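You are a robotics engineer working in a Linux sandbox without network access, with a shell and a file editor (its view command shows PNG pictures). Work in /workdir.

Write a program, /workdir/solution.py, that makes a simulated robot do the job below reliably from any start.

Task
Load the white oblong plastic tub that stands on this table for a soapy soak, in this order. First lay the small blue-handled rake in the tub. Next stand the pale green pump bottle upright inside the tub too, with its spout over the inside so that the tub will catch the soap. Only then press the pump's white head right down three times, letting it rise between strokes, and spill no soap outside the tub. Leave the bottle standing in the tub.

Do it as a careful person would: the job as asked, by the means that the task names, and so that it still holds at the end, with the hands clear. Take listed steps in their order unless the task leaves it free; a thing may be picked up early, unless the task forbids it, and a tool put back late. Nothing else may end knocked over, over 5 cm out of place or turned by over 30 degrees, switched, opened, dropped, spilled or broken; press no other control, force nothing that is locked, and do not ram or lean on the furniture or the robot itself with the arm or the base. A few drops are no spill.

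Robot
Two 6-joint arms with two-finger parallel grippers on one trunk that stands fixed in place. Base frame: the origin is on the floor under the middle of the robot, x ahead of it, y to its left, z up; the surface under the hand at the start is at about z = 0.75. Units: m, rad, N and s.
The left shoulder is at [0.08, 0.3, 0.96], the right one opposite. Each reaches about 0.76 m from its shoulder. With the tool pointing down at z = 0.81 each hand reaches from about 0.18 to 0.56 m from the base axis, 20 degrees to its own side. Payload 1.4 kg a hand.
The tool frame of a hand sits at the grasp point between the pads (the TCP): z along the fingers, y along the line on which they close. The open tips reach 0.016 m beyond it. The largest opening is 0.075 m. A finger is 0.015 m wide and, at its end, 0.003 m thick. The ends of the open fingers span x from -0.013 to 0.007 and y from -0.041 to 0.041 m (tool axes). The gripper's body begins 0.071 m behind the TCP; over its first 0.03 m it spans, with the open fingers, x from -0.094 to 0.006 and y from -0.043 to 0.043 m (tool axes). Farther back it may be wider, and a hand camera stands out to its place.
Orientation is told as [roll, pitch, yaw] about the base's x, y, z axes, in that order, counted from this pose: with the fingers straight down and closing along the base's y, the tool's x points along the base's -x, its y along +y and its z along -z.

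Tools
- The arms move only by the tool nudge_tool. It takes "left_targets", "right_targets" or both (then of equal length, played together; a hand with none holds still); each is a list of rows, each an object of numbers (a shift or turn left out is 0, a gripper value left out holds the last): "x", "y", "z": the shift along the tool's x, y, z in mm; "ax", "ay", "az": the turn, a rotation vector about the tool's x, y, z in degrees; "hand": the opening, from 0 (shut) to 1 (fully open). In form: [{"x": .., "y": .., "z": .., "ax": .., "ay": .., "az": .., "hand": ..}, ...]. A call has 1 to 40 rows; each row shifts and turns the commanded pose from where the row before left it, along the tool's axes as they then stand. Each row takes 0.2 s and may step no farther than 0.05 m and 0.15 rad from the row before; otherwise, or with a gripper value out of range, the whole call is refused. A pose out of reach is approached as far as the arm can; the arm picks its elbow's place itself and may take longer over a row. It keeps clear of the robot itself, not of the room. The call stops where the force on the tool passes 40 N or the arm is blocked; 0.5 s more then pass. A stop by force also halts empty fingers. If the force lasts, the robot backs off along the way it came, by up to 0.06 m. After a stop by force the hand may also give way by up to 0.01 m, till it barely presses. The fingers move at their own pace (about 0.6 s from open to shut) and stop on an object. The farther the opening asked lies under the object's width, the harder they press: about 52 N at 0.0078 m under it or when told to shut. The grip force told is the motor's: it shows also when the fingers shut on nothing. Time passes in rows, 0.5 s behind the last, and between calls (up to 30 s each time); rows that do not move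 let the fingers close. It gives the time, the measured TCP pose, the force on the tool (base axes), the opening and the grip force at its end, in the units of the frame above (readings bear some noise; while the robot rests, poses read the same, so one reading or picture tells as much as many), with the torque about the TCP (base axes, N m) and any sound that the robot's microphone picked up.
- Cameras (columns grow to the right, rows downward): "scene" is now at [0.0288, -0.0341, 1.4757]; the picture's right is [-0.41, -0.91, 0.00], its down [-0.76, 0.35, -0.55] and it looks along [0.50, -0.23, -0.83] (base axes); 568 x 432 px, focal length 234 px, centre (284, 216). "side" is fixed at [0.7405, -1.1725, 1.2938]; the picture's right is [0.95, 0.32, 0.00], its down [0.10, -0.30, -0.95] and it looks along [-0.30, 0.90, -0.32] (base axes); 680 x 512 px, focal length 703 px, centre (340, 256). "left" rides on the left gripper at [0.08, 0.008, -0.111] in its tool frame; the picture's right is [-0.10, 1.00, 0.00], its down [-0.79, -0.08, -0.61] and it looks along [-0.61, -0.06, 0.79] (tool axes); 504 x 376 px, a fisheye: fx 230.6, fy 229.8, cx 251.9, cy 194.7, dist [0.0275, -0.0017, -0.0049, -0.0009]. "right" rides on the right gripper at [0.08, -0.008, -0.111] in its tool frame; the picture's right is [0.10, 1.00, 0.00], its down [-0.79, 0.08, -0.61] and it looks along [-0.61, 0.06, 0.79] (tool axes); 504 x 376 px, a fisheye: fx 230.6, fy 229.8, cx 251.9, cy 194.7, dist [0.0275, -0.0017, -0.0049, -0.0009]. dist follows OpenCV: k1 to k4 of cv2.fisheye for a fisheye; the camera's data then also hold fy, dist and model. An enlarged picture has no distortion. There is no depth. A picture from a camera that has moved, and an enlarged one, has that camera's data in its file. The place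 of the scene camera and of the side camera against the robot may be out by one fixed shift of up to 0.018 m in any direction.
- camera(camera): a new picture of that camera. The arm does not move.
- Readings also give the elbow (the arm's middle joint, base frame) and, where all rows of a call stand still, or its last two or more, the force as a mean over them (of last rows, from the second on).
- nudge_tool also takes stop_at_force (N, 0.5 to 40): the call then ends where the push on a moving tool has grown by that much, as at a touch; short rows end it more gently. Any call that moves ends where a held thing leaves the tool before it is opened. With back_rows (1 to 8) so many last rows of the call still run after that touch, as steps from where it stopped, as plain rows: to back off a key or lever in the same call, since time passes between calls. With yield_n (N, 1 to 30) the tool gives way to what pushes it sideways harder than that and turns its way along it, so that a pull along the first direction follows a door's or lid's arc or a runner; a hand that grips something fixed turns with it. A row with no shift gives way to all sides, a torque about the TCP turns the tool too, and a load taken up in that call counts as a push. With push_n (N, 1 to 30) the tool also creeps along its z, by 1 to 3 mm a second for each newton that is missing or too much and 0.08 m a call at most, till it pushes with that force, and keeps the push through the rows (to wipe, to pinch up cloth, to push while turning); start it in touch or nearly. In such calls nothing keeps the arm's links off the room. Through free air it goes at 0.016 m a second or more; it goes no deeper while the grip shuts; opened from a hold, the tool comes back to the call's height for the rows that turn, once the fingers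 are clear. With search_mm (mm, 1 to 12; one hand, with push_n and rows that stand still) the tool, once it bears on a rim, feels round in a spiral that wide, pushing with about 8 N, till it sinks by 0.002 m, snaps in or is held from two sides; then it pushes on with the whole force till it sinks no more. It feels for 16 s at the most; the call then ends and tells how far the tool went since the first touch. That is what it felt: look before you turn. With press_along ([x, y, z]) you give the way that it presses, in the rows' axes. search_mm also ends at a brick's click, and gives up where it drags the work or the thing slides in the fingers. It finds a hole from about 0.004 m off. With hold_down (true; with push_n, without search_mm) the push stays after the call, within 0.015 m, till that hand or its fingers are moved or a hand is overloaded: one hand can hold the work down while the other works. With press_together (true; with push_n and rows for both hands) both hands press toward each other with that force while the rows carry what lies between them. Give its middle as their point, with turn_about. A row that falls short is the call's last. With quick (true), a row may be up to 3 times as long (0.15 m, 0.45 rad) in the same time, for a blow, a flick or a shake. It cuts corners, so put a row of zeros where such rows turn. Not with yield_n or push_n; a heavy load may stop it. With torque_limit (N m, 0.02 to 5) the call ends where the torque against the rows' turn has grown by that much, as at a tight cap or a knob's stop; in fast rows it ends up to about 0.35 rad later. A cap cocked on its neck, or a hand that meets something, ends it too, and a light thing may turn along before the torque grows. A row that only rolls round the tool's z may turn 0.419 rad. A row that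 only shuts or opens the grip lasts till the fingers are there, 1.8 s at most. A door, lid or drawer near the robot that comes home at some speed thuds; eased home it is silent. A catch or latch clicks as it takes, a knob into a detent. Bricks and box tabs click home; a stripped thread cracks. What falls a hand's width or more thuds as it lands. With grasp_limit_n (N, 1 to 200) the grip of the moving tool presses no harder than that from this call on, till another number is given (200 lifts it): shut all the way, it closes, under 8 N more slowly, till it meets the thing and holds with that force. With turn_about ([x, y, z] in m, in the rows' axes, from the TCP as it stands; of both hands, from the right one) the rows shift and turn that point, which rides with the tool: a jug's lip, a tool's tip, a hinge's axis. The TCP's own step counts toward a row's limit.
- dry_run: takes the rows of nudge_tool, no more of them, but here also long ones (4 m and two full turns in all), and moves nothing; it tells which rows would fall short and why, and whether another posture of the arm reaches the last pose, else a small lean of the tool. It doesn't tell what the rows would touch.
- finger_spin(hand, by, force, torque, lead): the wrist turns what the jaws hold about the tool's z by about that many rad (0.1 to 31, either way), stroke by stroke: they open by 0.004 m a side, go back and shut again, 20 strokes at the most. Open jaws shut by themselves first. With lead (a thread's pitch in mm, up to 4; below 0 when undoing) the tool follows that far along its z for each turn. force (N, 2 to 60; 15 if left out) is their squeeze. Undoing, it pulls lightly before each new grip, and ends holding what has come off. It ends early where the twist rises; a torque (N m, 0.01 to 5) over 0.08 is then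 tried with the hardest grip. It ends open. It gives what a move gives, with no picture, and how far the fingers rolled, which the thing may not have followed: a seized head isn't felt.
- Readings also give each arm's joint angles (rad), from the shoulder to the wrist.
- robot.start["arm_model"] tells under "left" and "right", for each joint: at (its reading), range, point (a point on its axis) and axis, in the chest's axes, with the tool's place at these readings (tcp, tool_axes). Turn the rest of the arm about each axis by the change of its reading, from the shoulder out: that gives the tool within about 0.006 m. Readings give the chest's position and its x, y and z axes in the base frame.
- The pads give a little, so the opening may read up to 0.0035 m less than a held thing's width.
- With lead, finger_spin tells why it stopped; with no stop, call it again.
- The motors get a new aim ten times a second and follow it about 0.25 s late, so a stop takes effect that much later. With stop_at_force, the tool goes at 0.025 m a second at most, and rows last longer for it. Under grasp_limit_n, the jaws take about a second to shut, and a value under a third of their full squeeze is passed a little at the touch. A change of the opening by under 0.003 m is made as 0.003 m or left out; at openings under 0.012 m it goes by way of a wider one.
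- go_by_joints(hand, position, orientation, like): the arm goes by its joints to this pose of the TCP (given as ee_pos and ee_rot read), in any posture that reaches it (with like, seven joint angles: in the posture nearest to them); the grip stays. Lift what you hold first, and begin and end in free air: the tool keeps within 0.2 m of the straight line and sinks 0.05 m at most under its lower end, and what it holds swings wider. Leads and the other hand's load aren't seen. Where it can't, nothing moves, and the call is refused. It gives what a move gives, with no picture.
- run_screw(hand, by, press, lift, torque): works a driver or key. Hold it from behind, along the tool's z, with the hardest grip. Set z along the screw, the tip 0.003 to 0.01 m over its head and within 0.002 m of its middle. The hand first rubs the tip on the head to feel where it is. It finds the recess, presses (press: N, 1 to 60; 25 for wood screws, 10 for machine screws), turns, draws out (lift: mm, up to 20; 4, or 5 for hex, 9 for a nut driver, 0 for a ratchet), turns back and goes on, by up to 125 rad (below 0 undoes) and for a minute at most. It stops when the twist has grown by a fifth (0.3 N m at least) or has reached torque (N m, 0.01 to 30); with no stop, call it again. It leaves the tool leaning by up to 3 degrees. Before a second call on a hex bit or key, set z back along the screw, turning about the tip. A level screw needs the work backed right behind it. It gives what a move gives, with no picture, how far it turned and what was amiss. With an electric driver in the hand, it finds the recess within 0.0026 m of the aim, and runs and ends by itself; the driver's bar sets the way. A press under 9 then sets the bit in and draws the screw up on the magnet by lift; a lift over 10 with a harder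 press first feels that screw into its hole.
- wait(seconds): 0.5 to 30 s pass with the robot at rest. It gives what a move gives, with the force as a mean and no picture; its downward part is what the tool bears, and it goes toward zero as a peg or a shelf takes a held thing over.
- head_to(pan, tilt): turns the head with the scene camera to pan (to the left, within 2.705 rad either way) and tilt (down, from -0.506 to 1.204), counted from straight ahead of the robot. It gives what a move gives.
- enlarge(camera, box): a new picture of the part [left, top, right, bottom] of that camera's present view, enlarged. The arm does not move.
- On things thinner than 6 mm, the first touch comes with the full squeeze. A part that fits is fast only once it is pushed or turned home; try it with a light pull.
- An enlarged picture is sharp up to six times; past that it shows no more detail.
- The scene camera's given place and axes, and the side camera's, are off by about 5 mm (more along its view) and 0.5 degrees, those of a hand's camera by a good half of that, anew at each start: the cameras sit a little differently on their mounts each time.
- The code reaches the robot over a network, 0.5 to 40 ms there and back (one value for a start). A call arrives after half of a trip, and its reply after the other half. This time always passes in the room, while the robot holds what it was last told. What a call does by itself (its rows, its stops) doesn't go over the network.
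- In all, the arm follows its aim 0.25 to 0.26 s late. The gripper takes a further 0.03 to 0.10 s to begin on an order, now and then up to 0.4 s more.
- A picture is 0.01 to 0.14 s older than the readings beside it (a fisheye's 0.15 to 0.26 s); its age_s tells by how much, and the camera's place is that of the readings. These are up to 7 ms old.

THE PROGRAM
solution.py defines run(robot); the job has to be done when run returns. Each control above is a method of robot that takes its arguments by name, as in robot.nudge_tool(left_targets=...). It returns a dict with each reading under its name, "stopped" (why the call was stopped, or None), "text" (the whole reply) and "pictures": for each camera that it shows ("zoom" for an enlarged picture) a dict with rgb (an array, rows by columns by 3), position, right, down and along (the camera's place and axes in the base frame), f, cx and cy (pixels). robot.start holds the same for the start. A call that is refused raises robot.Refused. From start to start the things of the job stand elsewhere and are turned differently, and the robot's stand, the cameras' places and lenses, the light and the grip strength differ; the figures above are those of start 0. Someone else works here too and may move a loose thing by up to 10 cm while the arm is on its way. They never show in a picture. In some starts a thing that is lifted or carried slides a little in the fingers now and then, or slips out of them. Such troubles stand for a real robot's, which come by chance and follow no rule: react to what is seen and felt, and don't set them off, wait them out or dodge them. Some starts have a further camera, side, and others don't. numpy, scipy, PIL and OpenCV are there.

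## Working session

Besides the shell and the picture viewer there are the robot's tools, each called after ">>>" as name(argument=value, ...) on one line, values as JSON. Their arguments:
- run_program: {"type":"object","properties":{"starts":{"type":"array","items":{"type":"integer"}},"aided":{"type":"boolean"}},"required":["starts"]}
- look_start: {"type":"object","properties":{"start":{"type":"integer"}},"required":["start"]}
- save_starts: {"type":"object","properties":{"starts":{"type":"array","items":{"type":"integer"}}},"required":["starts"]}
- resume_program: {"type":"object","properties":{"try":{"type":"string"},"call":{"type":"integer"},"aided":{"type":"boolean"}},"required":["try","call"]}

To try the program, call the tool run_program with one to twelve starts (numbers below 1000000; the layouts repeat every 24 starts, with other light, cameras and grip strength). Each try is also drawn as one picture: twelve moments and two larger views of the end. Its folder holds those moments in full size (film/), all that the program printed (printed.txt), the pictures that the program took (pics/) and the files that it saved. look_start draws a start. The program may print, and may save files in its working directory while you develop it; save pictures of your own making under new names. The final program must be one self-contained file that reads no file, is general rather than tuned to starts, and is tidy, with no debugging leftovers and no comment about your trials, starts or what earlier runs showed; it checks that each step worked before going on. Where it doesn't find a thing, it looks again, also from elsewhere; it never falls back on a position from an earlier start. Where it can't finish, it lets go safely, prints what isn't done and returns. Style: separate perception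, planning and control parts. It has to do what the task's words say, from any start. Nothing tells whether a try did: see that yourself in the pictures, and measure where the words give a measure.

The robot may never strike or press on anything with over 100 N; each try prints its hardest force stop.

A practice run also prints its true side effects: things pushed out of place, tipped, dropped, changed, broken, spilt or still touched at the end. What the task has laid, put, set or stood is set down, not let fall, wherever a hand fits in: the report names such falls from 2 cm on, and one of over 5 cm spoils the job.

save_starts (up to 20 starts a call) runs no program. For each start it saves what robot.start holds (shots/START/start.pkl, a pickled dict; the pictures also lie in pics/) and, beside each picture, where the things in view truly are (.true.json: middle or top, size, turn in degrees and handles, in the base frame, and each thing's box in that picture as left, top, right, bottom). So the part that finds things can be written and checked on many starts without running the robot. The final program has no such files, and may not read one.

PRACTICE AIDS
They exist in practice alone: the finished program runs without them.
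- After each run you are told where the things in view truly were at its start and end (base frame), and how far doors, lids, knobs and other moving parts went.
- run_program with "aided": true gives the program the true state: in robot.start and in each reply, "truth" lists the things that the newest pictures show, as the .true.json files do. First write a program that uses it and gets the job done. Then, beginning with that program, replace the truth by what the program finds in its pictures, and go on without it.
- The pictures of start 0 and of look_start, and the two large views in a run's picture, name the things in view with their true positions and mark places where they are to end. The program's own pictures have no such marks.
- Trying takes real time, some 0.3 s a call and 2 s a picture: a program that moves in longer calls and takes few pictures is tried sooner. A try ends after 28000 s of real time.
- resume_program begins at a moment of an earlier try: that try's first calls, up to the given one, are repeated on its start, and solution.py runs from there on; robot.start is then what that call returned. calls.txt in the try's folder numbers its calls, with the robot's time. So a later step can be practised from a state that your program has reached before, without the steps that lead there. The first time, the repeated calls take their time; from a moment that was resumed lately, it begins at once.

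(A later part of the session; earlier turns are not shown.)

```bash
cd /workdir && cat src/b_perception.py
```

```text
# ======================================================================================
# Perception
# ======================================================================================

class View:
    """A white-balanced picture and its camera, pinhole or fisheye."""

    def __init__(self, picture):
        u, _, vt = np.linalg.svd(np.array([picture[k] for k in ("right", "down", "along")]).T)
        self.pose = Pose(picture["position"], u @ vt)
        self.focal = np.array([picture["f"], picture.get("fy", picture["f"])])
        self.centre = np.array([picture["cx"], picture["cy"]]) - 0.5
        self.fisheye = np.array(picture["dist"]) if picture.get("model") == "fisheye" else None
        rgb = cv2.GaussianBlur(np.asarray(picture["rgb"], np.float32), (0, 0), 0.8) + 1
        lit = rgb.mean(2) > 25
        if lit.any():
            rgb /= np.median((rgb / rgb[..., 1:2])[lit], 0)
        self.rgb, self.grey = rgb, rgb.mean(2)
        self.usable = np.ones(self.grey.shape, np.float32)
        if self.fisheye is not None:
            rows, columns = np.indices(self.grey.shape)
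            out = np.hypot(columns - self.centre[0], rows - self.centre[1]) / self.focal[0]
            self.usable[out > 1.06] = 0

    def seen_from(self, pose):
        view = copy.copy(self)
        view.pose = pose
        return view

    def _distorted(self, angle):
        return angle * np.polyval([*self.fisheye[::-1], 1.0], angle ** 2)

    def project(self, points):
        local = (points - self.pose.pos) @ self.pose.rot
        if self.fisheye is None:
            return local[..., :2] / np.maximum(local[..., 2:], 1e-6) * self.focal + self.centre
        out = np.maximum(np.linalg.norm(local[..., :2], axis=-1), 1e-9)
        angle = np.minimum(np.arctan2(out, local[..., 2]), 1.45)
        return local[..., :2] * (self._distorted(angle) / out)[..., None] * self.focal + self.centre

    def rays(self, pixels):
        flat = (np.asarray(pixels, float) - self.centre) / self.focal
        out = np.maximum(np.linalg.norm(flat, axis=-1, keepdims=True), 1e-9)
        if self.fisheye is None:
            angle = np.arctan(out)
        else:
            angle = out
            for _ in range(5):
                angle = angle * out / self._distorted(angle)
        return np.concatenate([flat / out * np.sin(angle), np.cos(angle)], -1) @ self.pose.rot.T

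    def on_level(self, pixels, z):
        """Where the rays through these pixels meet the height z."""
        rays = self.rays(pixels)
        return self.pose.pos + rays * (z - self.pose.pos[2]) / np.minimum(rays[..., 2:], -1e-3)

    def pixel_size(self, point):
        return np.linalg.norm(point - self.pose.pos, axis=-1) / self.focal[0]

    def sample(self, points, *images):
        """The images' values at a two-dimensional array of points, and where they are usable."""
        pixels = np.clip(self.project(points), -9, 9999).astype(np.float32)
        values = [cv2.remap(image, pixels[..., 0], pixels[..., 1], cv2.INTER_LINEAR)
                  for image in (*images, self.usable)]
        return *values[:-1], values[-1] > 0.99

    def hide(self, corners, margin):
        """Marks what lies behind a convex body as unusable."""
        share = np.linspace(0, 1, 5)[:, None, None, None]
        points = (share * corners[:, None] + (1 - share) * corners).reshape(-1, 3)
        hull = cv2.convexHull(np.round(self.project(points)).astype(np.int32))
        cv2.fillConvexPoly(self.usable, hull, 0)
        cv2.polylines(self.usable, [hull], True, 0, 2 * margin)

    def hide_hand(self, tool, gap):
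        for sign in (-1, 1):
            for profile in (Hand.BLADE, Hand.TAIL):
                self.hide(tool.place(Hand.finger(profile, sign, gap)), 6)
        self.hide(tool.place(Hand.palm(gap) - 0.004 * UP), 3)
        self.hide(tool.place(rings((0.04, -0.07), (0.04, -0.16)) + [-0.044, 0, 0]), 3)


def solve_twist(jacobian, misses, scale, pull, sigma):
    """Robust least squares for a shift and a turn, which priors (pull, sigma) hold back."""
    free = np.flatnonzero(sigma)
    twist = np.zeros(6)
    prior = np.diag(1 / np.square(sigma[free]))
    for width in scale * np.array([4.0, 2.0, 1.5, 1.0, 1.0]):
        weight = 1 / (1 + np.square((misses - jacobian @ twist) / width))
        weighted = jacobian[:, free].T * weight / (3 * scale) ** 2
        twist[free] = np.linalg.solve(weighted @ jacobian[:, free] + prior,
                                      weighted @ misses + prior @ pull[free])
    return twist


def twisted(pose, twist):
    return pose @ Pose(twist[:3], turn(twist[3:]))


def twist_between(start, end):
    step = start.inverse() @ end
    return np.concatenate([step.pos, turn_vector(step.rot)])


def peak_offset(before, at, after):
    return np.clip(0.5 * (before - after) / np.minimum(before - 2 * at + after, -1e-9), -0.5, 0.5)


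class TableMap:
    """The table top's marbling, seen from above, in which a hand camera can locate itself."""
    CELL = 0.0015
    PATCH = 12

    def __init__(self, views):
        xs, ys = np.arange(0.15, 0.68, self.CELL), np.arange(-0.62, 0.62, self.CELL)
        self.points = np.stack(np.broadcast_arrays(xs[:, None], ys, TABLE_Z), -1)
        self.grey = np.zeros(self.points.shape[:2], np.float32)
        self.marbling = np.zeros_like(self.grey)
        self.tint = np.ones_like(self.grey)
        for view in views:
            grey, marbling, seen = self._from_above(view)
            inner = cv2.erode(seen.astype(np.uint8), np.ones((9, 9))) > 0
            tint, _ = view.sample(self.points, np.ptp(view.rgb, axis=2) / view.grey)
            self.grey[inner], self.marbling[inner] = grey[inner], marbling[inner]
            self.tint[inner] = tint[inner]
        self.room = self._bare_room()

    def _bare_room(self):
        """For each cell, the distance to the table's front edge or to anything but marble."""
        veins = np.abs(np.gradient(cv2.GaussianBlur(self.marbling, (0, 0), 1.5), axis=1))
        veins = np.percentile(veins[:, 200:700], 40, axis=1)
        front = np.cumsum(0.5 * np.percentile(veins, 70) - veins)[:200].argmax() + 2
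        grey, tint = (cv2.GaussianBlur(image, (0, 0), 2) for image in (self.grey, self.tint))
        bare = (tint < 0.16) & (grey < 1.7 * np.median(grey[front:front + 130, 200:700]))
        bare[:front] = False
        return self.CELL * cv2.distanceTransform(bare.astype(np.uint8), cv2.DIST_L2, 5)

    def room_at(self, points):
        cells = np.round((points - self.points[0, 0])[..., :2] / self.CELL).astype(int)
        return self.room[tuple(np.moveaxis(np.clip(cells, 0, np.array(self.room.shape) - 1), -1, 0))]

    def _from_above(self, view):
        grey, seen = view.sample(self.points, view.grey)
        weight = seen.astype(np.float32)
        log = np.log(grey + 5) * weight

        def smooth(sigma):
            return (cv2.GaussianBlur(log, (0, 0), sigma)
                    / (cv2.GaussianBlur(weight, (0, 0), sigma) + 1e-3))

        return grey, (smooth(0.9) - smooth(6.0)) * weight, seen

    def _matches(self, view, search):
        """Pairs of table points: where the view puts a patch, and where the map has it."""
        _, marbling, seen = self._from_above(view)
        half, reach = self.PATCH, self.PATCH + int(search / self.CELL)
        seen &= view.pixel_size(self.points) * view.focal[0] < 0.5
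        whole = cv2.erode(seen.astype(np.uint8), np.ones((2 * half + 1,) * 2), borderValue=0)
        pairs = []
        for i, j in np.argwhere(whole[::11, ::11]) * 11:
            patch = marbling[i - half:i + half + 1, j - half:j + half + 1]
            if np.abs(patch).max() > 0.45 or patch.std() < 0.022:
                continue
            top, left = max(0, i - reach), max(0, j - reach)
            likeness = cv2.matchTemplate(self.marbling[top:i + reach + 1, left:j + reach + 1],
                                         patch, cv2.TM_CCOEFF_NORMED)
            a, b = np.unravel_index(likeness.argmax(), likeness.shape)
            if likeness[a, b] > 0.65 and 0 < a < len(likeness) - 1 and 0 < b < len(likeness.T) - 1:
                shift = [top + half + a - i + peak_offset(*likeness[a - 1:a + 2, b]),
                         left + half + b - j + peak_offset(*likeness[a, b - 1:b + 2]), 0]
                pairs.append([self.points[i, j], self.points[i, j] + self.CELL * np.array(shift)])
        return np.reshape(pairs, (-1, 2, 3))

    def locate(self, view, doubt):
        """The camera's true pose, or None. doubt is how far the view's pose may be out."""
        guess, sigma = view.pose, np.repeat([doubt, 0.03], 3)
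        for search in (doubt + 0.025, 0.012, 0.005):
            pairs = self._matches(view, search)
            if len(pairs) < 12:
                return None
            pixels, points = view.project(pairs[:, 0]), pairs[:, 1]
            if search > 0.02:
                view = view.seen_from(view.pose.shifted(commonest(points - pairs[:, 0], 0.008)))
            for scale in (3.0, 1.0, 0.5) if search > 0.02 else (0.5,):
                now = view.project(points)
                jacobian = np.stack([(view.seen_from(twisted(view.pose, 1e-5 * step))
                                      .project(points) - now).ravel() / 1e-5
                                     for step in np.eye(6)], 1)
                twist = solve_twist(jacobian, (pixels - now).ravel(), scale,
                                    twist_between(view.pose, guess), sigma)
                view = view.seen_from(twisted(view.pose, twist))
        agree = np.linalg.norm(view.project(points) - pixels, axis=1) < 1.0
        self.debug = (agree.sum(), len(agree))  #DBG
        if agree.sum() < max(16, 0.5 * len(agree)) or view.pose.angle(guess) > 0.2:
            return None
        return view.pose


def commonest(values, width):
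    near = np.linalg.norm(values[:, None] - values, axis=-1) < width
    return values[near[near.sum(1).argmax()]].mean(0)


def silhouette(view, points, spacing):
    """Points on the outline of a convex body, and their outward normals across the rays."""
    axis = unit(points.mean(0) - view.pose.pos)
    first = unit(np.cross(axis, view.pose.rot[:, 1]))
    rays = points - view.pose.pos
    flat = rays @ np.stack([first, np.cross(axis, first)], 1) / (rays @ axis)[:, None]
    flat *= np.mean(rays @ axis)
    hull = cv2.convexHull((1000 * flat).astype(np.float32), returnPoints=False)[:, 0]
    outline, along = resample(points[hull], spacing, flat[hull])
    normals = unit(np.cross(outline - view.pose.pos, along))
    return outline, normals * np.sign(np.sum(normals * (outline - points.mean(0)), 1))[:, None]


def ray_clearance(view, points, pose, distance, reach):
    """The least distance to a body on the rays through the points, within reach towards the eye."""
    steps = np.linspace(0.02, 1, 50)[:, None, None] * reach
    return distance(pose.local(points + steps * unit(view.pose.pos - points))).min(0)


def cross_sections(view, points, normals, reach, *images):
    """The images along the normals, in half-pixel steps."""
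    step = view.pixel_size(points.mean(0)) / 2
    count = int(reach / step) + 7
    offsets = step * np.arange(-count, count + 1)
    *values, usable = view.sample(points[:, None] + offsets[:, None] * normals[:, None], *images)
    return offsets, usable, *values


def best_edges(offsets, strength, reach):
    """In each row the offset of the strongest near edge, and whether there is one."""
    peaks = (strength >= np.roll(strength, 1, 1)) & (strength >= np.roll(strength, -1, 1))
    score = peaks * strength * np.maximum(1 - 0.6 * np.square(offsets / reach), 0)
    score[:, :6] = score[:, -6:] = 0
    rows, best = np.arange(len(score)), np.clip(score.argmax(1), 1, len(offsets) - 2)
    fine = peak_offset(*(strength[rows, best + k] for k in (-1, 0, 1)))
    return offsets[best] + fine * (offsets[1] - offsets[0]), score[rows, best] > 0, best


def across(values, by):
    """Each sample's inner neighbour and outer neighbour."""
    return np.roll(values, by, 1), np.roll(values, -by, 1)


@dataclass
class Edges:
    """Outline points of a thing and how far along their normals the picture shows them."""
    points: np.ndarray
    normals: np.ndarray
    offsets: np.ndarray
    found: np.ndarray
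    pixel: np.ndarray

    @property
    def matched(self):
        return self.found & (np.abs(self.offsets) < np.maximum(1.5 * self.pixel, 0.0012))


@dataclass
class Colour:
    """A hue, as the ranges of log(green / red) and log(blue / green)."""
    green_red: tuple
    blue_green: tuple
    channel: int

    def mask(self, view):
        red, green, blue = np.moveaxis(np.log(cv2.GaussianBlur(view.rgb, (0, 0), 0.8) + 1), 2, 0)
        return ((green - red > self.green_red[0]) & (green - red < self.green_red[1])
                & (blue - green > self.blue_green[0]) & (blue - green < self.blue_green[1])
                & (view.grey > 12) & (view.usable > 0))

    def blobs(self, view):
        """The pixels of each patch of this colour, the largest first."""
        mask = cv2.morphologyEx(self.mask(view).astype(np.uint8), cv2.MORPH_OPEN, np.ones((3, 3)))
        _, labels, stats, _ = cv2.connectedComponentsWithStats(mask)
        order = np.argsort(-stats[1:, cv2.CC_STAT_AREA])[:6] + 1
        return [np.argwhere(labels == k)[:, ::-1] for k in order]

    def edges(self, view, points, normals, reach):
        """Where this colour ends along the normals."""
        chroma = view.rgb[..., self.channel] - view.rgb[..., 0]
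        offsets, usable, chroma, grey = cross_sections(view, points, normals, reach, chroma,
                                                       view.grey)
        inner, outer = across(chroma / np.maximum(grey, 8), 5)
        ends = (inner > 0.6 * self.green_red[0] + 0.03) & (outer < 0.6 * inner)
        ends &= np.logical_and(*across(usable, 4))
        fall = np.subtract(*across(chroma, 2))
        offset, found, best = best_edges(offsets, np.maximum(fall, 0), reach)
        masked, masked_found, _ = best_edges(offsets, np.maximum(fall, 0) * ends, reach)
        plain = found & ends[np.arange(len(best)), best]
        seen = usable[:, len(offsets) // 2]
        return Edges(points[seen], normals[seen], np.where(plain, offset, masked)[seen],
                     (plain | masked_found)[seen], view.pixel_size(points[seen]))


PALE_GREEN = Colour((0.15, 0.48), (-0.21, 0.02), 1)
BLUE = Colour((0.26, 0.80), (0.11, 0.37), 2)
NO_EDGES = Edges(np.zeros((0, 3)), np.zeros((0, 3)), np.zeros(0), np.zeros(0, bool), np.zeros(0))


def clear_of_tub(view, points, tub):
    if tub is None:
        return np.ones(len(points), bool)
    return ray_clearance(view, points, tub, Tub.distance, 0.15) > 0.001


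def rake_edges(view, pose, reach, tub=None):
    points, normals = silhouette(view, pose.place(Rake.BODY), 0.002)
    keep = clear_of_tub(view, points, tub)
    return BLUE.edges(view, points[keep], normals[keep], reach) if keep.any() else NO_EDGES


def bottle_edges(view, pose, reach, tub=None):
    """The green body's outline, against the room and against the white collar and head."""
    points, normals = silhouette(view, pose.place(Bottle.BODY), 0.003)

    def pump_distance(local):
        return np.minimum(Bottle.neck_distance(local), Bottle.spout_distance(local))

    keep = ray_clearance(view, points, pose, pump_distance, 0.15) > 0.002
    parts = [(points[keep & clear_of_tub(view, points, tub)],
              normals[keep & clear_of_tub(view, points, tub)])]
    for part in (Bottle.COLLAR, Bottle.HEAD):
        points, normals = silhouette(view, pose.place(part), 0.002)
        beside = points + 0.003 * normals
        keep = ray_clearance(view, beside, pose, Bottle.body_distance, -0.15) < -0.001
        for way in (-0.1, 0.1):
            keep &= ray_clearance(view, beside, pose, pump_distance, way) > 0.001
        parts.append((points[keep], -normals[keep]))
    return PALE_GREEN.edges(view, *(np.concatenate(p) for p in zip(*parts)), reach)


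def tub_edges(view, pose, reach, tub=None):
    """The rim is a bright line: grey falls off outside of it and inside of it."""
    flat, outward = rounded_outline(Tub.HALF - Tub.WALL / 2, Tub.CORNER - Tub.WALL / 2, 0.005)
    points = pose.place(at_height(flat, Tub.HEIGHT))
    outward = at_height(outward, 0.0) @ pose.rot.T
    normals = unit(np.cross(points - view.pose.pos, np.cross(pose.rot[:, 2], outward)))
    slant = np.sum(normals * outward, 1)
    normals *= np.sign(slant)[:, None]
    offsets, usable, grey = cross_sections(view, points, normals, reach, view.grey)
    fall = np.subtract(*across(grey, 2))
    rows = np.arange(len(points))
    bright = np.maximum(*across(grey, 3))
    clear = np.logical_and(*across(usable, 4)) & (np.abs(fall) > 0.025 * bright + 1)
    clear &= bright > 0.45 * np.percentile(view.grey, 95)
    offset, found, best = best_edges(offsets, np.sqrt(np.abs(fall)) * clear, reach)
    pixel = view.pixel_size(points)
    offset -= np.sign(fall[rows, best]) * np.maximum(Tub.WALL / 2 * np.abs(slant), 0.6 * pixel)
    seen = usable[:, len(offsets) // 2]
    return Edges(points[seen], normals[seen], offset[seen], found[seen], pixel[seen])


# How far a thing may be from the guess: along and about its own axes.
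RESTING = np.array([0.03, 0.03, 0.0, 0.0, 0.0, 0.5])
LEVEL = np.array([0.03, 0.03, 0.02, 0.0, 0.0, 0.5])
HELD = np.array([0.02, 0.005, 0.01, 0.03, 0.2, 0.1])


@dataclass
class Fit:
    pose: Pose
    edges: Edges

    @property
    def share(self):
        """How much of the outline that should show does show."""
        return self.edges.matched.sum() / max(len(self.edges.points), 25)


def fit_outline(edges_of, views, guess, sigma=RESTING, tub=None,
                reaches=(0.012, 0.008, 0.005, 0.003)):
    """Moves a thing's model till its outline lies on the edges in the views."""
    def gather(pose, reach):
        parts = [edges_of(view, pose, reach, tub) for view in views]
        return Edges(*(np.concatenate(f) for f in zip(*(vars(p).values() for p in parts))))

    pose = guess
    for reach in reaches:
        edges = gather(pose, reach)
        normals = edges.normals @ pose.rot
        jacobian = np.hstack([normals, np.cross(pose.local(edges.points), normals)])
        pixel = np.maximum(edges.pixel, 0.0005)
        twist = solve_twist((jacobian / pixel[:, None])[edges.found],
                            (edges.offsets / pixel)[edges.found], max(0.6, 200 * reach),
                            twist_between(pose, guess), sigma)
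        pose = twisted(pose, twist)
    return Fit(pose, gather(pose, reaches[-1]))


def on_table(point):
    return 0.15 < point[0] < 0.75 and abs(point[1]) < 0.62


def floor_under(point, tub):
    """The height of the table, or of the tub's floor."""
    if tub is not None and Tub.inside(tub.local(point[None]))[0] > 0:
        return tub.pos[2] + Tub.FLOOR
    return TABLE_Z


def blob_area(view, blob, z):
    middle = view.on_level(blob.mean(0), z)
    return middle, len(blob) * view.pixel_size(middle) ** 2


def best_fit(fits, least):
    fits = [fit for fit in fits if fit.share >= least]
    return max(fits, key=lambda fit: fit.share, default=None)


def find_rake(view, tub=None):
    """The blue handle, wherever it lies flat. Which end has the tines is left open."""
    fits = []
    for blob in BLUE.blobs(view):
        middle, area = blob_area(view, blob, TABLE_Z + Rake.HALF[2])
        if on_table(middle) and 2e-4 < area < 5e-3:
            flat = view.on_level(blob, TABLE_Z + Rake.HALF[2])[:, :2]
            long_axis = np.linalg.eigh(np.cov(flat.T))[1][:, 1]
            guess = Pose.level(*flat.mean(0), floor_under(middle, tub),
                               np.arctan2(long_axis[1], long_axis[0]))
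            fits.append(fit_outline(rake_edges, [view], guess, tub=tub))
    return best_fit(fits, 0.5)


def find_bottle(view, tub=None):
    """The bottle, wherever it stands. Which broad side has the spout is left open."""
    fits = []
    for blob in PALE_GREEN.blobs(view):
        middle, area = blob_area(view, blob, TABLE_Z + Bottle.HALF[2])
        if on_table(middle) and 1e-3 < area < 3e-2:
            for yaw in np.arange(4) * np.pi / 4:
                guess = Pose.level(*middle[:2], floor_under(middle, tub), yaw)
                fits.append(fit_outline(bottle_edges, [view], guess, tub=tub,
                                        reaches=(0.025, 0.015, 0.01, 0.006, 0.004, 0.003)))
    return best_fit(fits, 0.5)


def find_tub(views):
    """The tub: the place and turn at which a bright area has an edge along all four sides."""
    cell, size, middle = 0.003, 360, np.array([0.45, 0.0])
    half = np.round(Tub.HALF / cell).astype(int)
    along, aside = (np.indices((size, size)) - size // 2) * cell
    local = np.stack([along, aside, np.zeros_like(along)], -1)
    greys = [cv2.GaussianBlur(view.grey, (0, 0), 0.7) for view in views]
    places = []
    for yaw in np.radians(np.arange(0, 180, 3)):
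        frame = Pose.level(*middle, TABLE_Z + Tub.HEIGHT, yaw)
        edge, bright = np.zeros((2, size, size), np.float32), np.zeros((size, size), np.float32)
        for view, grey in zip(views, greys):
            grey, seen = view.sample(frame.place(local), grey)
            seen = cv2.erode(seen.astype(np.uint8), np.ones((5, 5))) > 0
            slopes = np.abs(np.gradient(np.log(grey + 5)))
            edge = np.maximum(edge, seen * np.clip((slopes - slopes[::-1]) / 0.035, 0, 1))
            bright = np.maximum(bright, seen * np.clip(grey / white_level(view) * 4 - 1.6, 0, 1))
        ends = cv2.blur(cv2.dilate(edge[0], np.ones((3, 1))), (2 * half[1] - 10, 1))
        flanks = cv2.blur(cv2.dilate(edge[1], np.ones((1, 3))), (1, 2 * half[0] - 10))
        sides = [np.roll(ends, k * half[0], 0) for k in (-1, 1)]
        sides += [np.roll(flanks, k * half[1], 1) for k in (-1, 1)]
        score = np.prod(np.add(sides, 0.15), 0) * cv2.blur(bright, tuple(2 * half[::-1])) ** 3
        at = np.unravel_index(score.argmax(), score.shape)
        places.append((score[at], Pose.level(*frame.place(local[at])[0, :2], TABLE_Z, yaw)))
    places.sort(key=lambda place: -place[0])
    return best_fit([fit_outline(tub_edges, views, guess, LEVEL)
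                     for _, guess in places[:4] if on_table(guess.pos)], 0.45)


def white_level(view):
    return np.percentile(view.grey, 95)


def half_turned(pose):
    return pose @ Pose(rot=yaw_turn(np.pi))


def with_tines(view, pose):
    """The rake's pose with x to the end at which the picture shows thin wires."""
    x, share = np.meshgrid(np.linspace(Rake.HALF[0] + 0.006, Rake.TINES_END - 0.004, 24),
                           np.linspace(-1, 1, 40), indexing="ij")
    fan = np.stack([x, share * Rake.half_width(x), np.full_like(x, 0.009)], -1)
    log = np.log(view.grey + 5)
    fine = log - cv2.GaussianBlur(log, (0, 0), 1.6)

    def wires(candidate):
        values, _ = view.sample(candidate.place(fan), fine)
        return np.median(cv2.blur(values, (1, 5)).std(1))

    return max(pose, half_turned(pose), key=wires)


def with_spout(view, pose):
    """The bottle's pose with x to the side on which the picture shows the spout's two edges."""
    def spout(candidate):
        a, b = candidate.place(Bottle.SPOUT)
        points = a + np.linspace(0.35, 0.95, 16)[:, None] * (b - a)
        normals = unit(np.cross(points - view.pose.pos, b - a))
        offsets, _, grey = cross_sections(view, points, normals, 0.008, np.log(view.grey + 5))
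        slope = np.abs(np.median(np.subtract(*across(grey, 2)), 0))
        return sum(np.sqrt(slope[np.abs(offsets - k * Bottle.SPOUT_RADIUS) < 0.0025].max())
                   for k in (-1, 1))

    return max(pose, half_turned(pose), key=spout)


def same_way_round(pose, known):
    """The pose or its half turn, whichever is nearer to the known one."""
    return min(pose, half_turned(pose), key=known.angle)
```

```bash
cd /workdir && cat src/c_planning.py
```

```text
# ======================================================================================
# Planning
# ======================================================================================

SHAPES = {"tub": Tub, "rake": Rake, "bottle": Bottle}
HAND_OVER_COST = 2.0
LIFT = 0.04
OVER_RIM = Tub.HEIGHT + 0.02


def shortfall(value, least, enough):
    """A cost: 0 where the value is enough, 1 at the least that will do, and infinite below."""
    return np.where(value < least, np.inf, np.clip((enough - value) / (enough - least), 0, 1) ** 2)


def margins(arm, tool):
    """The spare reach, the room to the joints' limits, and the distance from the shoulder."""
    spare, angles, _, _ = arm.solve(tool)
    room = np.minimum(angles - Arm.LIMITS[:, 0], Arm.LIMITS[:, 1] - angles).min(-1)
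    return spare, room, np.linalg.norm((tool.pos - arm.base)[..., :2], axis=-1)


def strain(arm, tool):
    spare, room, radius = margins(arm, tool)
    return shortfall(spare, 0.008, 0.045) + shortfall(room, 0.06, 0.3) + shortfall(radius, 0.2, 0.25)


class Obstacles:
    """The things of a scene, but for those that are left out, and the robot's beam."""

    def __init__(self, scene, *left_out):
        self.bodies = [(SHAPES[name], pose) for name, pose in scene.items() if name not in left_out]
        self.bodies.append((Beam, Pose()))

    def clearance(self, poses, probes):
        """For each pose, the least distance from the balls that it carries to an obstacle."""
        points = poses.place(probes[:, :3])
        radii = np.broadcast_to(probes[:, 3], points.shape[:-1])
        distance = np.full(radii.shape, 0.05)
        for shape, pose in self.bodies:
            low = points[..., 2] - radii < pose.pos[2] + shape.HEIGHT + 0.05
            if shape is Beam:
                low &= points[..., 0] < 0.25
            distance[low] = np.minimum(distance[low],
                                       shape.distance(pose.local(points[low])) - radii[low])
        return distance.min(-1)


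@dataclass
class Handling:
    """How a thing is gripped. Grasps are tool poses in its frame; backs lead away from them."""
    name: str
    width: float
    opening: float
    release: float
    weight: float
    grasps: Pose
    backs: np.ndarray
    costs: np.ndarray

    @property
    def shape(self):
        return SHAPES[self.name]


def rake_handling():
    """Across the middle of the handle, from straight above."""
    heading, lean = grid([0, np.pi], np.radians([-20, -10, 0, 10, 20, 30, 40]))
    rot = tool_turn(heading, lean)
    tips = (rot @ np.insert(Hand.BLADE[:2], 1, 0, axis=1).T)[:, 2].min(1)
    grasps = Pose(np.multiply.outer(0.0015 - tips, UP) - Hand.TIP * rot[:, :, 2] * [1, 1, 0], rot)
    return Handling("rake", 2 * Rake.HALF[1], 0.05, 0.036, 0.2, grasps,
                    np.tile(0.085 * UP, (len(lean), 1)), np.square(lean / 0.7))


def bottle_handling():
    """By the collar, with the spout running out between the fingers."""
    heading, lean = grid(np.radians([-10, 0, 10, 150, 160, 170, 180, 190, 200, 210]),
                         np.radians([0, 10, 20, 28, 35]))
    grasps = Pose(0.129 * UP, tool_turn(heading, lean)) @ Pose([0.005, 0.0, 0.0])

    def clearance(gap, distance):
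        probes = Hand.probes(gap)
        return (distance(grasps.place(probes[:, :3])) - probes[:, 3]).min(-1)

    costs = (shortfall(clearance(Hand.OPENING, Bottle.distance), 0.001, 0.005) / 2
             + shortfall(clearance(2 * Bottle.NECK, Bottle.spout_distance), -0.001, 0.006)
             + np.square(lean / 0.7) + 2 * np.square(np.sin(heading)))
    keep = np.isfinite(costs)
    return Handling("bottle", 2 * Bottle.NECK, Hand.OPENING, 0.065, 3.0, grasps[keep],
                    -0.08 * grasps.rot[keep, :, 2], costs[keep])


def grasp_cost(arm, handling, grasp, back, places, lifts, gap, obstacles):
    """What it costs to take the thing from each place, or to leave it there, in this grasp."""
    tool, standoff = places @ grasp, places @ grasp.shifted(back)
    cost = np.maximum.reduce([strain(arm, pose) for pose in
                              (tool, standoff, tool.shifted(np.multiply.outer(lifts, UP)))])
    within = np.isfinite(cost)
    probes = Hand.probes(gap)
    tallest = max(shape.HEIGHT for shape, _ in obstacles.bodies[:-1])
    probes = probes[(grasp.place(probes[:, :3])[:, 2] < tallest + 0.02) | (probes[:, 3] > 0)]
    clearance = np.minimum(obstacles.clearance(tool[within], probes),
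                           obstacles.clearance(standoff[within], probes))
    cost[within] += 2 * shortfall(clearance, 0.004, 0.02)
    return cost


def press_poses(arm, bottles):
    """For each bottle, tool poses that put the lowest corner of the fingertips on the pump."""
    tops = (bottles @ Pose(Bottle.TOP * UP)).pos
    bearing = np.arctan2(*(tops - arm.base)[:, 1::-1].T)
    leans = np.radians([11, 16, 22, 30, 38])
    rot = tool_turn(bearing[:, None], leans)
    tools = Pose(tops[:, None], rot) @ Pose([-Hand.BLADE[0, 0], 0.0, -Hand.TIP])
    cost = np.maximum(strain(arm, tools), strain(arm, tools.shifted(0.03 * UP)))
    return tools, cost + np.square((leans - leans[0]) / 0.3)


def room_in_tub(shape, local):
    return -box_distance(local.place(shape.FOOTPRINT)[..., :2], Tub.FLOOR_HALF, 0.012).max(-1)


def nozzle_inside(local):
    return Tub.inside(local.place(Bottle.NOZZLE[None]))[..., 0]


def tub_places(shape, tub):
    """Places on the tub's floor, with their costs."""
    x, y, yaw = grid(np.linspace(-0.096, 0.096, 17), np.linspace(-0.04, 0.04, 7),
                     np.radians(np.arange(0, 360, 12)))
    local = Pose.level(x, y, Tub.FLOOR, yaw)
    cost = shortfall(room_in_tub(shape, local), 0.008, 0.02)
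    if shape is Bottle:
        cost += 2 * shortfall(nozzle_inside(local), 0.032, 0.06)
    keep = np.isfinite(cost)
    return tub @ local[keep], cost[keep]


def table_places(handling, scene, table):
    """Bare places on the table, at which a thing may change hands or grasps, with their costs."""
    x, y, yaw = grid(np.arange(0.27, 0.5, 0.025), np.arange(-0.3, 0.31, 0.03),
                     np.radians(np.arange(0, 360, 20)))
    places = Pose.level(x, y, TABLE_Z, yaw)
    cost = shortfall(table.room_at(places.place(handling.shape.FOOTPRINT)).min(-1), 0.008, 0.05)
    clearance = Obstacles(scene, handling.name).clearance(places, at_height(handling.shape.PROBES, 0))
    cost += shortfall(clearance, 0.015, 0.05)
    keep = np.isfinite(cost) & (Tub.inside(scene["tub"].local(places.pos)) < 0)
    return places[keep], cost[keep]


def apart_cost(rakes, bottles):
    """For each pair of places (rake, bottle), the cost of their nearness."""
    points = rakes.place(Rake.FOOTPRINT)
    gaps = [box_distance(bottles[k].local(points)[..., :2], Bottle.HALF[:2], Bottle.CORNER).min(-1)
            for k in range(len(bottles))]
    return shortfall(np.reshape(gaps, (len(bottles), len(rakes))).T, 0.008, 0.025)


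def bottle_goals(scene, arms):
    places, cost = tub_places(Bottle, scene["tub"])
    return places, cost + np.min([press_poses(arm, places)[1].min(-1) for arm in arms], 0)


def goals_for(name, scene, arms):
    """Where in the tub the thing may go. The rake leaves the bottle a good place."""
    bottles, bottle_cost = bottle_goals(scene, arms)
    if name == "bottle":
        return bottles, bottle_cost + apart_cost(scene["rake"][None], bottles)[0]
    handling, obstacles = bottle_handling(), Obstacles(scene, "rake", "bottle")
    bottle_cost += np.min([
        cost + grasp_cost(arm, handling, handling.grasps[k], handling.backs[k], bottles, OVER_RIM,
                          handling.release, obstacles)
        for arm in arms for k, cost in enumerate(handling.costs)], 0)
    good = np.argsort(bottle_cost)[:240:3]
    rakes, cost = tub_places(Rake, scene["tub"])
    return rakes, cost + (apart_cost(rakes, bottles[good]) + bottle_cost[good]).min(1)


class Transfer:
    """The cheapest way of a thing into the tub, if need be by way of places on the table."""

    def __init__(self, handling, scene, table, arms):
        self.handling, self.scene, self.arms = handling, dict(scene), arms
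        self.obstacles = Obstacles(scene, handling.name)
        goals, goal_cost = goals_for(handling.name, scene, arms)
        keep = np.isfinite(goal_cost)
        stops, stop_cost = table_places(handling, scene, table)
        self.places = Pose.joined(goals[keep], stops)
        on_table = np.arange(len(self.places)) >= keep.sum()
        self.lifts = np.where(on_table, LIFT, OVER_RIM)
        costs = self._grasp_costs(self.places, self.lifts, handling.release)
        self.remaining = np.concatenate([goal_cost[keep], np.full(len(stops), np.inf)])
        for _ in range(2):
            onward = (costs + self.remaining).min(-1, keepdims=True, initial=np.inf)
            self.remaining[on_table] = (HAND_OVER_COST + stop_cost
                                        + (costs[..., on_table] + onward).min((0, 1)))
        self.onward = (costs + self.remaining).min(-1, initial=np.inf)

    def _grasp_costs(self, places, lifts, gap):
        handling = self.handling
        return np.array([[cost / 2 + grasp_cost(arm, handling, handling.grasps[k], handling.backs[k],
                                                places, lifts, gap, self.obstacles)
                          for k, cost in enumerate(handling.costs)] for arm in self.arms])

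    def best_grasp(self, gap):
        """The cost, the arm's number and the grasp's number."""
        thing = self.scene[self.handling.name][None]
        cost = self._grasp_costs(thing, LIFT, gap)[..., 0] + self.onward
        arm, grasp = np.unravel_index(cost.argmin(), cost.shape)
        return cost[arm, grasp], arm, grasp

    def best_places(self, arm, grasp, back):
        """For a thing that is held, the places and the lifts over them, from the best one on."""
        cost = self.remaining + grasp_cost(arm, self.handling, grasp, back, self.places, self.lifts,
                                           self.handling.release, self.obstacles)
        order = np.argsort(cost)[:np.isfinite(cost).sum()]
        return self.places[order], self.lifts[order]


def route(arm, start, end, probes, obstacles):
    """Tool poses from start to end: up, round the shoulder, and down. None if there is no way."""
    first, last = arm.polar(start), arm.polar(end)
    rise, pull_first, pull_last = grid([0.0, 0.03, 0.06, 0.1, 0.15], *[[0.0, 0.04, 0.09, 0.16]] * 2)
    corners = np.tile([first, first, last, last], (len(rise), 1, 1))
    corners[:, 1:3, 2] = max(first[2], last[2]) + rise[:, None]
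    corners[:, 1:3, 1] -= np.stack([pull_first, pull_last], -1)
    ways = arm.from_polar(np.concatenate([np.linspace(corners[:, k], corners[:, k + 1], count, axis=1)
                                          for k, count in enumerate((9, 26, 9))], 1))
    length = ways[:, 1:].distance(ways[:, :-1]).sum(1)
    cost = 3 * length
    for value, least, enough in zip(margins(arm, ways), (0.004, 0.03, 0.19), (0.02, 0.15, 0.24)):
        at_ends = np.minimum(value[:, 0], value[:, -1])
        cost += shortfall(value.min(1), np.minimum(least, at_ends - least / 2), enough) / 2
    within = np.isfinite(cost)
    if not within.any():
        return None
    ways, cost = ways[within], cost[within]
    clearance = obstacles.clearance(ways, probes)
    wanted = np.minimum.reduce([np.full(clearance.shape, 0.04),
                                clearance[:, :1] + 0.15 * ways.distance(start),
                                clearance[:, -1:] + 0.15 * ways.distance(end)])
    cost += 60 * (wanted - clearance).max(1)
    cost[(clearance < np.minimum(wanted / 2, wanted - 0.003)).any(1)] = np.inf
    return ways[cost.argmin()] if np.isfinite(cost.min()) else None
```

```bash
cd /workdir && cat src/d_control.py src/e_job.py src/z_debug.py build.py
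```

```text
# ======================================================================================
# Control
# ======================================================================================

class Upset(Exception):
    """Things are not as planned. The job goes on from a new survey."""


class Stuck(Exception):
    """The job cannot be finished."""


class Rig:
    """The robot and its newest readings."""

    def __init__(self, robot):
        self.robot, self.readings = robot, dict(robot.start)

    def call(self, control, **arguments):
        try:
            reply = getattr(self.robot, control)(**arguments)
        except self.robot.Refused as refusal:
            raise Upset(f"{control} was refused: {refusal}") from None
        self.readings.update(reply)
        trace("call", control, arguments, reply)  #DBG
        return reply

    def picture(self, camera):
        return View(self.call("camera", camera=camera)["pictures"][camera])


class Head:
    """The head camera, whose frame is that of the map."""

    def __init__(self, rig):
        self.rig, self.whole, self.raised = rig, None, 0.0

    def _corrected(self, view):
        return view.seen_from(view.pose.shifted(self.raised * UP))

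    def face_table(self):
        self.rig.call("head_to", pan=0.0, tilt=1.05)
        self.rig.call("wait", seconds=0.5)

    def look(self):
        self.whole = self._corrected(self.rig.picture("scene"))
        return self.whole

    def zoom(self, point, radius):
        """An enlarged view of what lies within this distance of a point."""
        size = np.array(self.whole.grey.shape[::-1])
        half = np.minimum(radius / self.whole.pixel_size(point) * np.array([4 / 3, 1]), size / 2 - 2)
        centre = np.clip(self.whole.project(point), half + 1, size - half - 1)
        box = [int(v) for v in (*(centre - half), *(centre + half))]
        reply = self.rig.call("enlarge", camera="scene", box=box)
        return self._corrected(View(reply["pictures"]["zoom"]))


class Limb:
    """One arm with its gripper and camera. Poses are in the frame of the map."""
    BRISK, GENTLE, CREEP = 0.03, 0.015, 0.005

    def __init__(self, rig, side):
        self.rig, self.side, self.arm = rig, side, Arm(side)
        self.aim, self.load, self.doubt = self.read, 0.0, 0.03
        self.rest = Pose([0.28, 0.52 * self.arm.sign, 0.98], tool_turn(0.8 * self.arm.sign, 0.2))

    def _reading(self, name):
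        return self.rig.readings[f"{self.side}_{name}"]

    @property
    def read(self):
        rot = Rotation.from_euler("xyz", self._reading("ee_rot")).as_matrix() @ FINGERS_DOWN
        return Pose(self._reading("ee_pos"), rot)

    @property
    def tool(self):
        return self.arm.as_true(self.read)

    @property
    def gap(self):
        return self._reading("finger_gap")

    @property
    def force(self):
        return np.array(self._reading("wrist_force"))

    def _send(self, rows, **options):
        for first in range(0, len(rows), 40):
            reply = self.rig.call("nudge_tool", **{f"{self.side}_targets": rows[first:first + 40]},
                                  **options)
            if reply["stopped"]:
                self.aim = self.read
                raise Upset(f"the {self.side} arm was stopped: {reply['stopped']}")

    def _command(self, aims, step, **options):
        """Leads the commanded pose through the aims in even steps."""
        aims = Pose.joined(self.aim[None], aims)
        progress = np.concatenate([[0], np.cumsum(np.maximum.reduce([
            aims[1:].distance(aims[:-1]) / step, aims[1:].angle(aims[:-1]) / min(0.13, 6 * step),
            np.full(len(aims) - 1, 1e-6)]))])
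        at = np.interp(np.linspace(0, progress[-1], int(np.ceil(progress[-1])) + 1), progress,
                       np.arange(len(aims)))
        index = np.minimum(at.astype(int), len(aims) - 2)
        poses = [aims[k].towards(aims[k + 1], share) for k, share in zip(index, at - index)]
        twists = [twist_between(a, b) * np.repeat([1000, 180 / np.pi], 3)
                  for a, b in zip(poses, poses[1:])]
        self.aim = aims[-1]
        self._send([dict(zip(("x", "y", "z", "ax", "ay", "az"), map(float, twist)))
                    for twist in (*twists, np.zeros(6))], **options)

    def straight(self, target, step=GENTLE, push=0.0, **options):
        """Goes to the target, and pushes down there with that force."""
        self._command(self.arm.braced(target, push - self.load)[None], step, **options)

    def settle(self, target, tolerance=0.0025, **options):
        """Goes to the target. The joints' friction stops them short, so the rest is added."""
        self.straight(target, **options)
        for _ in range(3):
            tool = self.tool
            if tool.distance(target) < tolerance and tool.angle(target) < 8 * tolerance:
                break
            self._command((self.aim @ tool.inverse() @ target)[None], self.GENTLE)

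    def travel(self, target, obstacles, load=np.zeros((0, 4)), step=BRISK):
        """Goes round the obstacles to the target. Tells whether there was a way."""
        way = route(self.arm, self.tool, target, np.concatenate([Hand.probes(self.gap), load]),
                    obstacles)
        if way is not None:
            self._command(self.arm.braced(way[1:], -self.load), step)
        return way is not None

    def set_gap(self, gap, **options):
        self._send([{"hand": float(gap / Hand.OPENING)}, {"x": 0.0}], **options)

    def look(self, table, *hidden):
        """A view of the hand's camera. Where the camera finds itself, the arm is calibrated."""
        view = self.rig.picture(self.side)
        view.hide_hand(self.read, self.gap)
        mount = self.read.inverse() @ view.pose
        view = view.seen_from(self.tool @ mount)
        bare = view.seen_from(view.pose)
        bare.usable = view.usable.copy()
        for corners in hidden:
            bare.hide(corners, 4)
        camera = table.locate(bare, self.doubt)
        note("look", self.side, camera is not None, getattr(table, "debug", None))  #DBG
        if camera is not None:
            self.arm.calibrate(self.read, camera @ mount.inverse())
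            self.doubt = 0.015
        note("  error", (1000 * self.arm.error.pos).round(1), np.degrees(turn_vector(self.arm.error.rot)).round(1), "tool", show(self.tool))  #DBG
        return view.seen_from(self.tool @ mount)


# ======================================================================================
# The job
# ======================================================================================

EDGES = {"tub": tub_edges, "rake": rake_edges, "bottle": bottle_edges}


class Job:
    def __init__(self, robot):
        self.rig = Rig(robot)
        self.head = Head(self.rig)
        self.limbs = [Limb(self.rig, side) for side in SIDES]
        self.arms = [limb.arm for limb in self.limbs]
        self.scene = {}
        self.table = None
        self.strokes = 0

    # ---- looking

    def park(self):
        for limb in self.limbs:
            if limb.tool.distance(limb.rest) > 0.05:
                if not limb.travel(limb.rest, Obstacles(self.scene)):
                    raise Stuck("no way back")
                note("parked", (1000 * (limb.read.pos - limb.aim.pos)).round(1))  #DBG

    def survey(self):
        self.park()
        whole = self.head.look()
        halves = [self.head.zoom(np.array([0.42, y, TABLE_Z]), 0.26) for y in (0.2, -0.17)]
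        tub = find_tub(halves)
        view = self.head.zoom(tub.pose.pos + 0.04 * UP, 0.18)
        tub = fit_outline(tub_edges, [view], tub.pose, LEVEL)
        if self.table is None:
            self.head.raised = TABLE_Z - tub.pose.pos[2]
            whole, view, *halves = [v.seen_from(v.pose.shifted(self.head.raised * UP))
                                    for v in (whole, view, *halves)]
        tub = fit_outline(tub_edges, [view], Pose.level(*tub.pose.pos[:2], TABLE_Z, tub.pose.yaw)).pose
        self.table = TableMap([whole, *halves])
        self.scene["tub"] = tub
        for name, find, orient in (("bottle", find_bottle, with_spout), ("rake", find_rake, with_tines)):
            fit = best_fit([f for f in (find(half, tub) for half in halves) if f], 0.5)
            if fit is None:
                note("not found", name)  #DBG
                continue
            view = self.head.zoom(fit.pose.pos + SHAPES[name].HEIGHT / 2 * UP, 0.13)
            self.scene[name] = orient(view, fit_outline(EDGES[name], [view], fit.pose, tub=tub).pose)
        note("survey", {k: show(v) for k, v in self.scene.items()})  #DBG

    def refit(self, name, view):
        fit = fit_outline(EDGES[name], [view], self.scene[name], tub=self.scene["tub"])
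        note("  refit", name, show(fit.pose), round(fit.share, 2), len(fit.edges.points), (1000 * (fit.pose.pos - self.scene[name].pos)).round(1))  #DBG
        keep("refit " + name, view, fit)  #DBG
        if fit.share < 0.5:
            raise Upset(f"the {name} is not where it was")
        self.scene[name] = fit.pose

    # ---- moving things

    def in_tub(self, name):
        return Tub.inside(self.scene["tub"].local(self.scene[name].pos[None]))[0] > 0

    def pick(self, limb, handling, grasp, back):
        name = handling.name
        limb.set_gap(handling.opening)
        if not limb.travel(self.scene[name] @ grasp.shifted(back), Obstacles(self.scene)):
            raise Upset("no way")
        self.refit(name, limb.look(self.table))
        limb.straight(self.scene[name] @ grasp.shifted(back))
        limb.straight(self.scene[name] @ grasp.shifted(0.4 * back))
        self.refit(name, limb.look(self.table))
        limb.settle(self.scene[name] @ grasp, stop_at_force=20)
        note("at grasp", show(grasp.inverse() @ self.scene[name].inverse() @ limb.tool))  #DBG
        limb.set_gap(0.0)
        note("gap", limb.gap)  #DBG
        held = limb.tool.inverse() @ self.scene[name]
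        limb.load = handling.weight
        limb.settle(limb.tool.shifted(LIFT * UP), 0.008)
        return self.held(limb, handling, held)[1]

    def held(self, limb, handling, held):
        if abs(limb.gap - handling.width) > 0.006:
            raise Upset("not held")
        view = limb.look(self.table, (limb.tool @ held).place(handling.shape.BODY[::7]))
        fit = fit_outline(EDGES[handling.name], [view], limb.tool @ held, HELD)
        new = limb.tool.inverse() @ fit.pose
        note("  held", show(fit.pose), round(fit.share, 2), len(fit.edges.points), (twist_between(held, new) * [1000, 1000, 1000, 57, 57, 57]).round(1))  #DBG
        keep("held", view, fit)  #DBG
        return view, new

    def move(self, handling):
        name = handling.name
        transfer = Transfer(handling, self.scene, self.table, self.arms)
        cost, arm, k = transfer.best_grasp(handling.opening)
        note("plan", name, cost, arm, k, show(handling.grasps[k]))  #DBG
        limb, back = self.limbs[arm], handling.backs[k]
        held = self.pick(limb, handling, handling.grasps[k], back)
        places, lifts = transfer.best_places(limb.arm, held.inverse(), back)
        load = at_height(held.place(handling.shape.PROBES), 0.0)
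        for place, lift in zip(places[:20], lifts):
            if limb.travel(place.shifted(lift * UP) @ held.inverse(), transfer.obstacles, load, 0.02):
                break
        else:
            raise Stuck("no way")
        note("place", show(place), lift)  #DBG
        view, held = self.held(limb, handling, held)
        if lift > LIFT:
            local = self.scene["tub"].inverse() @ place
            self.refit("tub", view)
            place = self.scene["tub"] @ local
        limb.straight(place.shifted(lift * UP) @ held.inverse())
        limb.straight(place.shifted(0.02 * UP) @ held.inverse())
        view, held = self.held(limb, handling, held)
        note("low", show(limb.tool @ held), limb.force)  #DBG
        limb.load = 0.0
        limb.straight(place @ held.inverse(), limb.CREEP, push=5.0, stop_at_force=20)
        note("down", show(limb.tool @ held), limb.force)  #DBG
        self.scene[name] = place
        limb.set_gap(handling.release)
        limb.straight(place @ held.inverse().shifted(back))
        self.refit(name, limb.look(self.table))
        return limb

    def pump(self):
        options = [press_poses(arm, self.scene["bottle"][None]) for arm in self.arms]
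        costs = np.array([cost[0] for _, cost in options])
        arm, k = np.unravel_index(costs.argmin(), costs.shape)
        limb = self.limbs[arm]

        def on_pump():
            return press_poses(limb.arm, self.scene["bottle"][None])[0][0, k]

        limb.set_gap(0.0)
        limb.travel(on_pump().shifted(0.03 * UP), Obstacles(self.scene))
        self.refit("bottle", limb.look(self.table))
        while self.strokes < 3:
            limb.settle(on_pump().shifted(0.012 * UP), 0.003)
            self.refit("bottle", limb.look(self.table))
            top = on_pump()
            for push in (14.0, 19.0, 24.0, 29.0):
                before = limb.tool.pos[2]
                limb.straight(top.shifted(-Bottle.STROKE * UP), limb.CREEP, push)
                note("press", push, (1000 * (limb.tool.pos - top.pos)).round(1), np.degrees(turn_vector(top.rot.T @ limb.tool.rot)).round(1), limb.force)  #DBG
                if before - limb.tool.pos[2] < 0.0015:
                    break
            limb.look(self.table)  #DBG
            self.strokes += 1
        limb.straight(on_pump().shifted(0.035 * UP))


def run(robot):
    job = Job(robot)
    try:
        for limb in job.limbs:
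            limb.straight(limb.tool.shifted(0.09 * UP), limb.BRISK)
            limb.straight(Pose([0.4, 0.3 * limb.arm.sign, 1.0], tool_turn(0.0, 0.9)), limb.BRISK)
            view = job.rig.picture(limb.side)
            keep("fingers " + limb.side, view.seen_from(limb.read.inverse() @ view.pose), None)  #DBG
        job.head.face_table()
        for _ in range(10):
            try:
                job.survey()
                if not job.in_tub("rake"):
                    job.move(rake_handling())
                elif not job.in_tub("bottle"):
                    job.move(bottle_handling())
                elif job.strokes < 3:
                    job.pump()
                else:
                    break
            except Upset as e:
                note("UPSET", e)
                print("upset", e)
                for limb in job.limbs:
                    if limb.tool.distance(limb.rest) > 0.05:
                        limb.look(job.table)
                        job.rig.picture("scene")
                        limb.load = 0
                        if limb.gap < 0.01:
                            limb.set_gap(0.04)
                        limb.straight(limb.tool.shifted(0.05 * UP))
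    except Stuck as e:
        print("Not done:", e)
    finally:  #DBG
        dump()  #DBG
import pickle, time
_LOG = []; _TXT = open("notes.txt", "w"); _NOW = [0.0, 0]
def show(p):
    return f"({p.pos[0]:.4f},{p.pos[1]:.4f},{p.pos[2]:.4f} y{np.degrees(p.yaw):.1f} t{np.degrees(p.tilt):.1f})"
def note(*a):
    print(f"[{_NOW[1]} {_NOW[0]:.1f}]", *a, file=_TXT, flush=True)
def trace(_, control, arguments, reply):
    _NOW[0] = reply.get("time_s", _NOW[0]); _NOW[1] += 1
    _LOG.append(dict(kind="call", n=_NOW[1], control=control, arguments=arguments, reply={k: v for k, v in reply.items() if k != "pictures"}))
    if reply.get("stopped"): note("STOPPED", reply["stopped"], reply["text"][:400])
    if "sound" in reply.get("text", "").lower() or "heard" in reply.get("text", "").lower(): note("SOUND", [l for l in reply["text"].split("\n") if "sound" in l.lower() or "heard" in l.lower()])
    for t in reply.get("truth") or []:
        if t["name"] in ("brush-cleaning rake", "refill pump bottle", "soaking tub") and "centre" in t and control == "camera":
            note("      truth", t["name"][-6:], t["centre"], t.get("yaw"), t.get("tilt"), t.get("foot_top_z"))
        if t["name"] == "refill bottle's pump" and control == "camera" and abs(t.get("now", 0)) > 0.0005:
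            note("      truth pump", t.get("now"))
def keep(tag, view, fit):
    v = {k: x for k, x in vars(view).items() if k not in ("rgb", "grey", "usable", "pose")}
    _LOG.append(dict(kind="fit", n=_NOW[1], tag=tag, view=v, cam=(np.array(view.pose.pos), np.array(view.pose.rot)), rgb=np.clip(view.rgb, 0, 255).astype(np.uint8), usable=view.usable > 0,
                     pose=None if fit is None else (np.array(fit.pose.pos), np.array(fit.pose.rot)), edges=None if fit is None else vars(fit.edges)))
def dump():
    pickle.dump(_LOG, open("log.pkl", "wb"))
import glob,sys
final=len(sys.argv)>1 and sys.argv[1]=='final'
s=''.join(open(f).read() for f in sorted(glob.glob('/workdir/src/[a-e]_*.py')))
if final: s=''.join(l for l in s.splitlines(True) if '#DBG' not in l)
else: s+='\n\n'+open('/workdir/src/z_debug.py').read()
compile(s,'solution.py','exec')
open('/workdir/solution.py','w').write(s);print(len(s.splitlines()),'lines')
```

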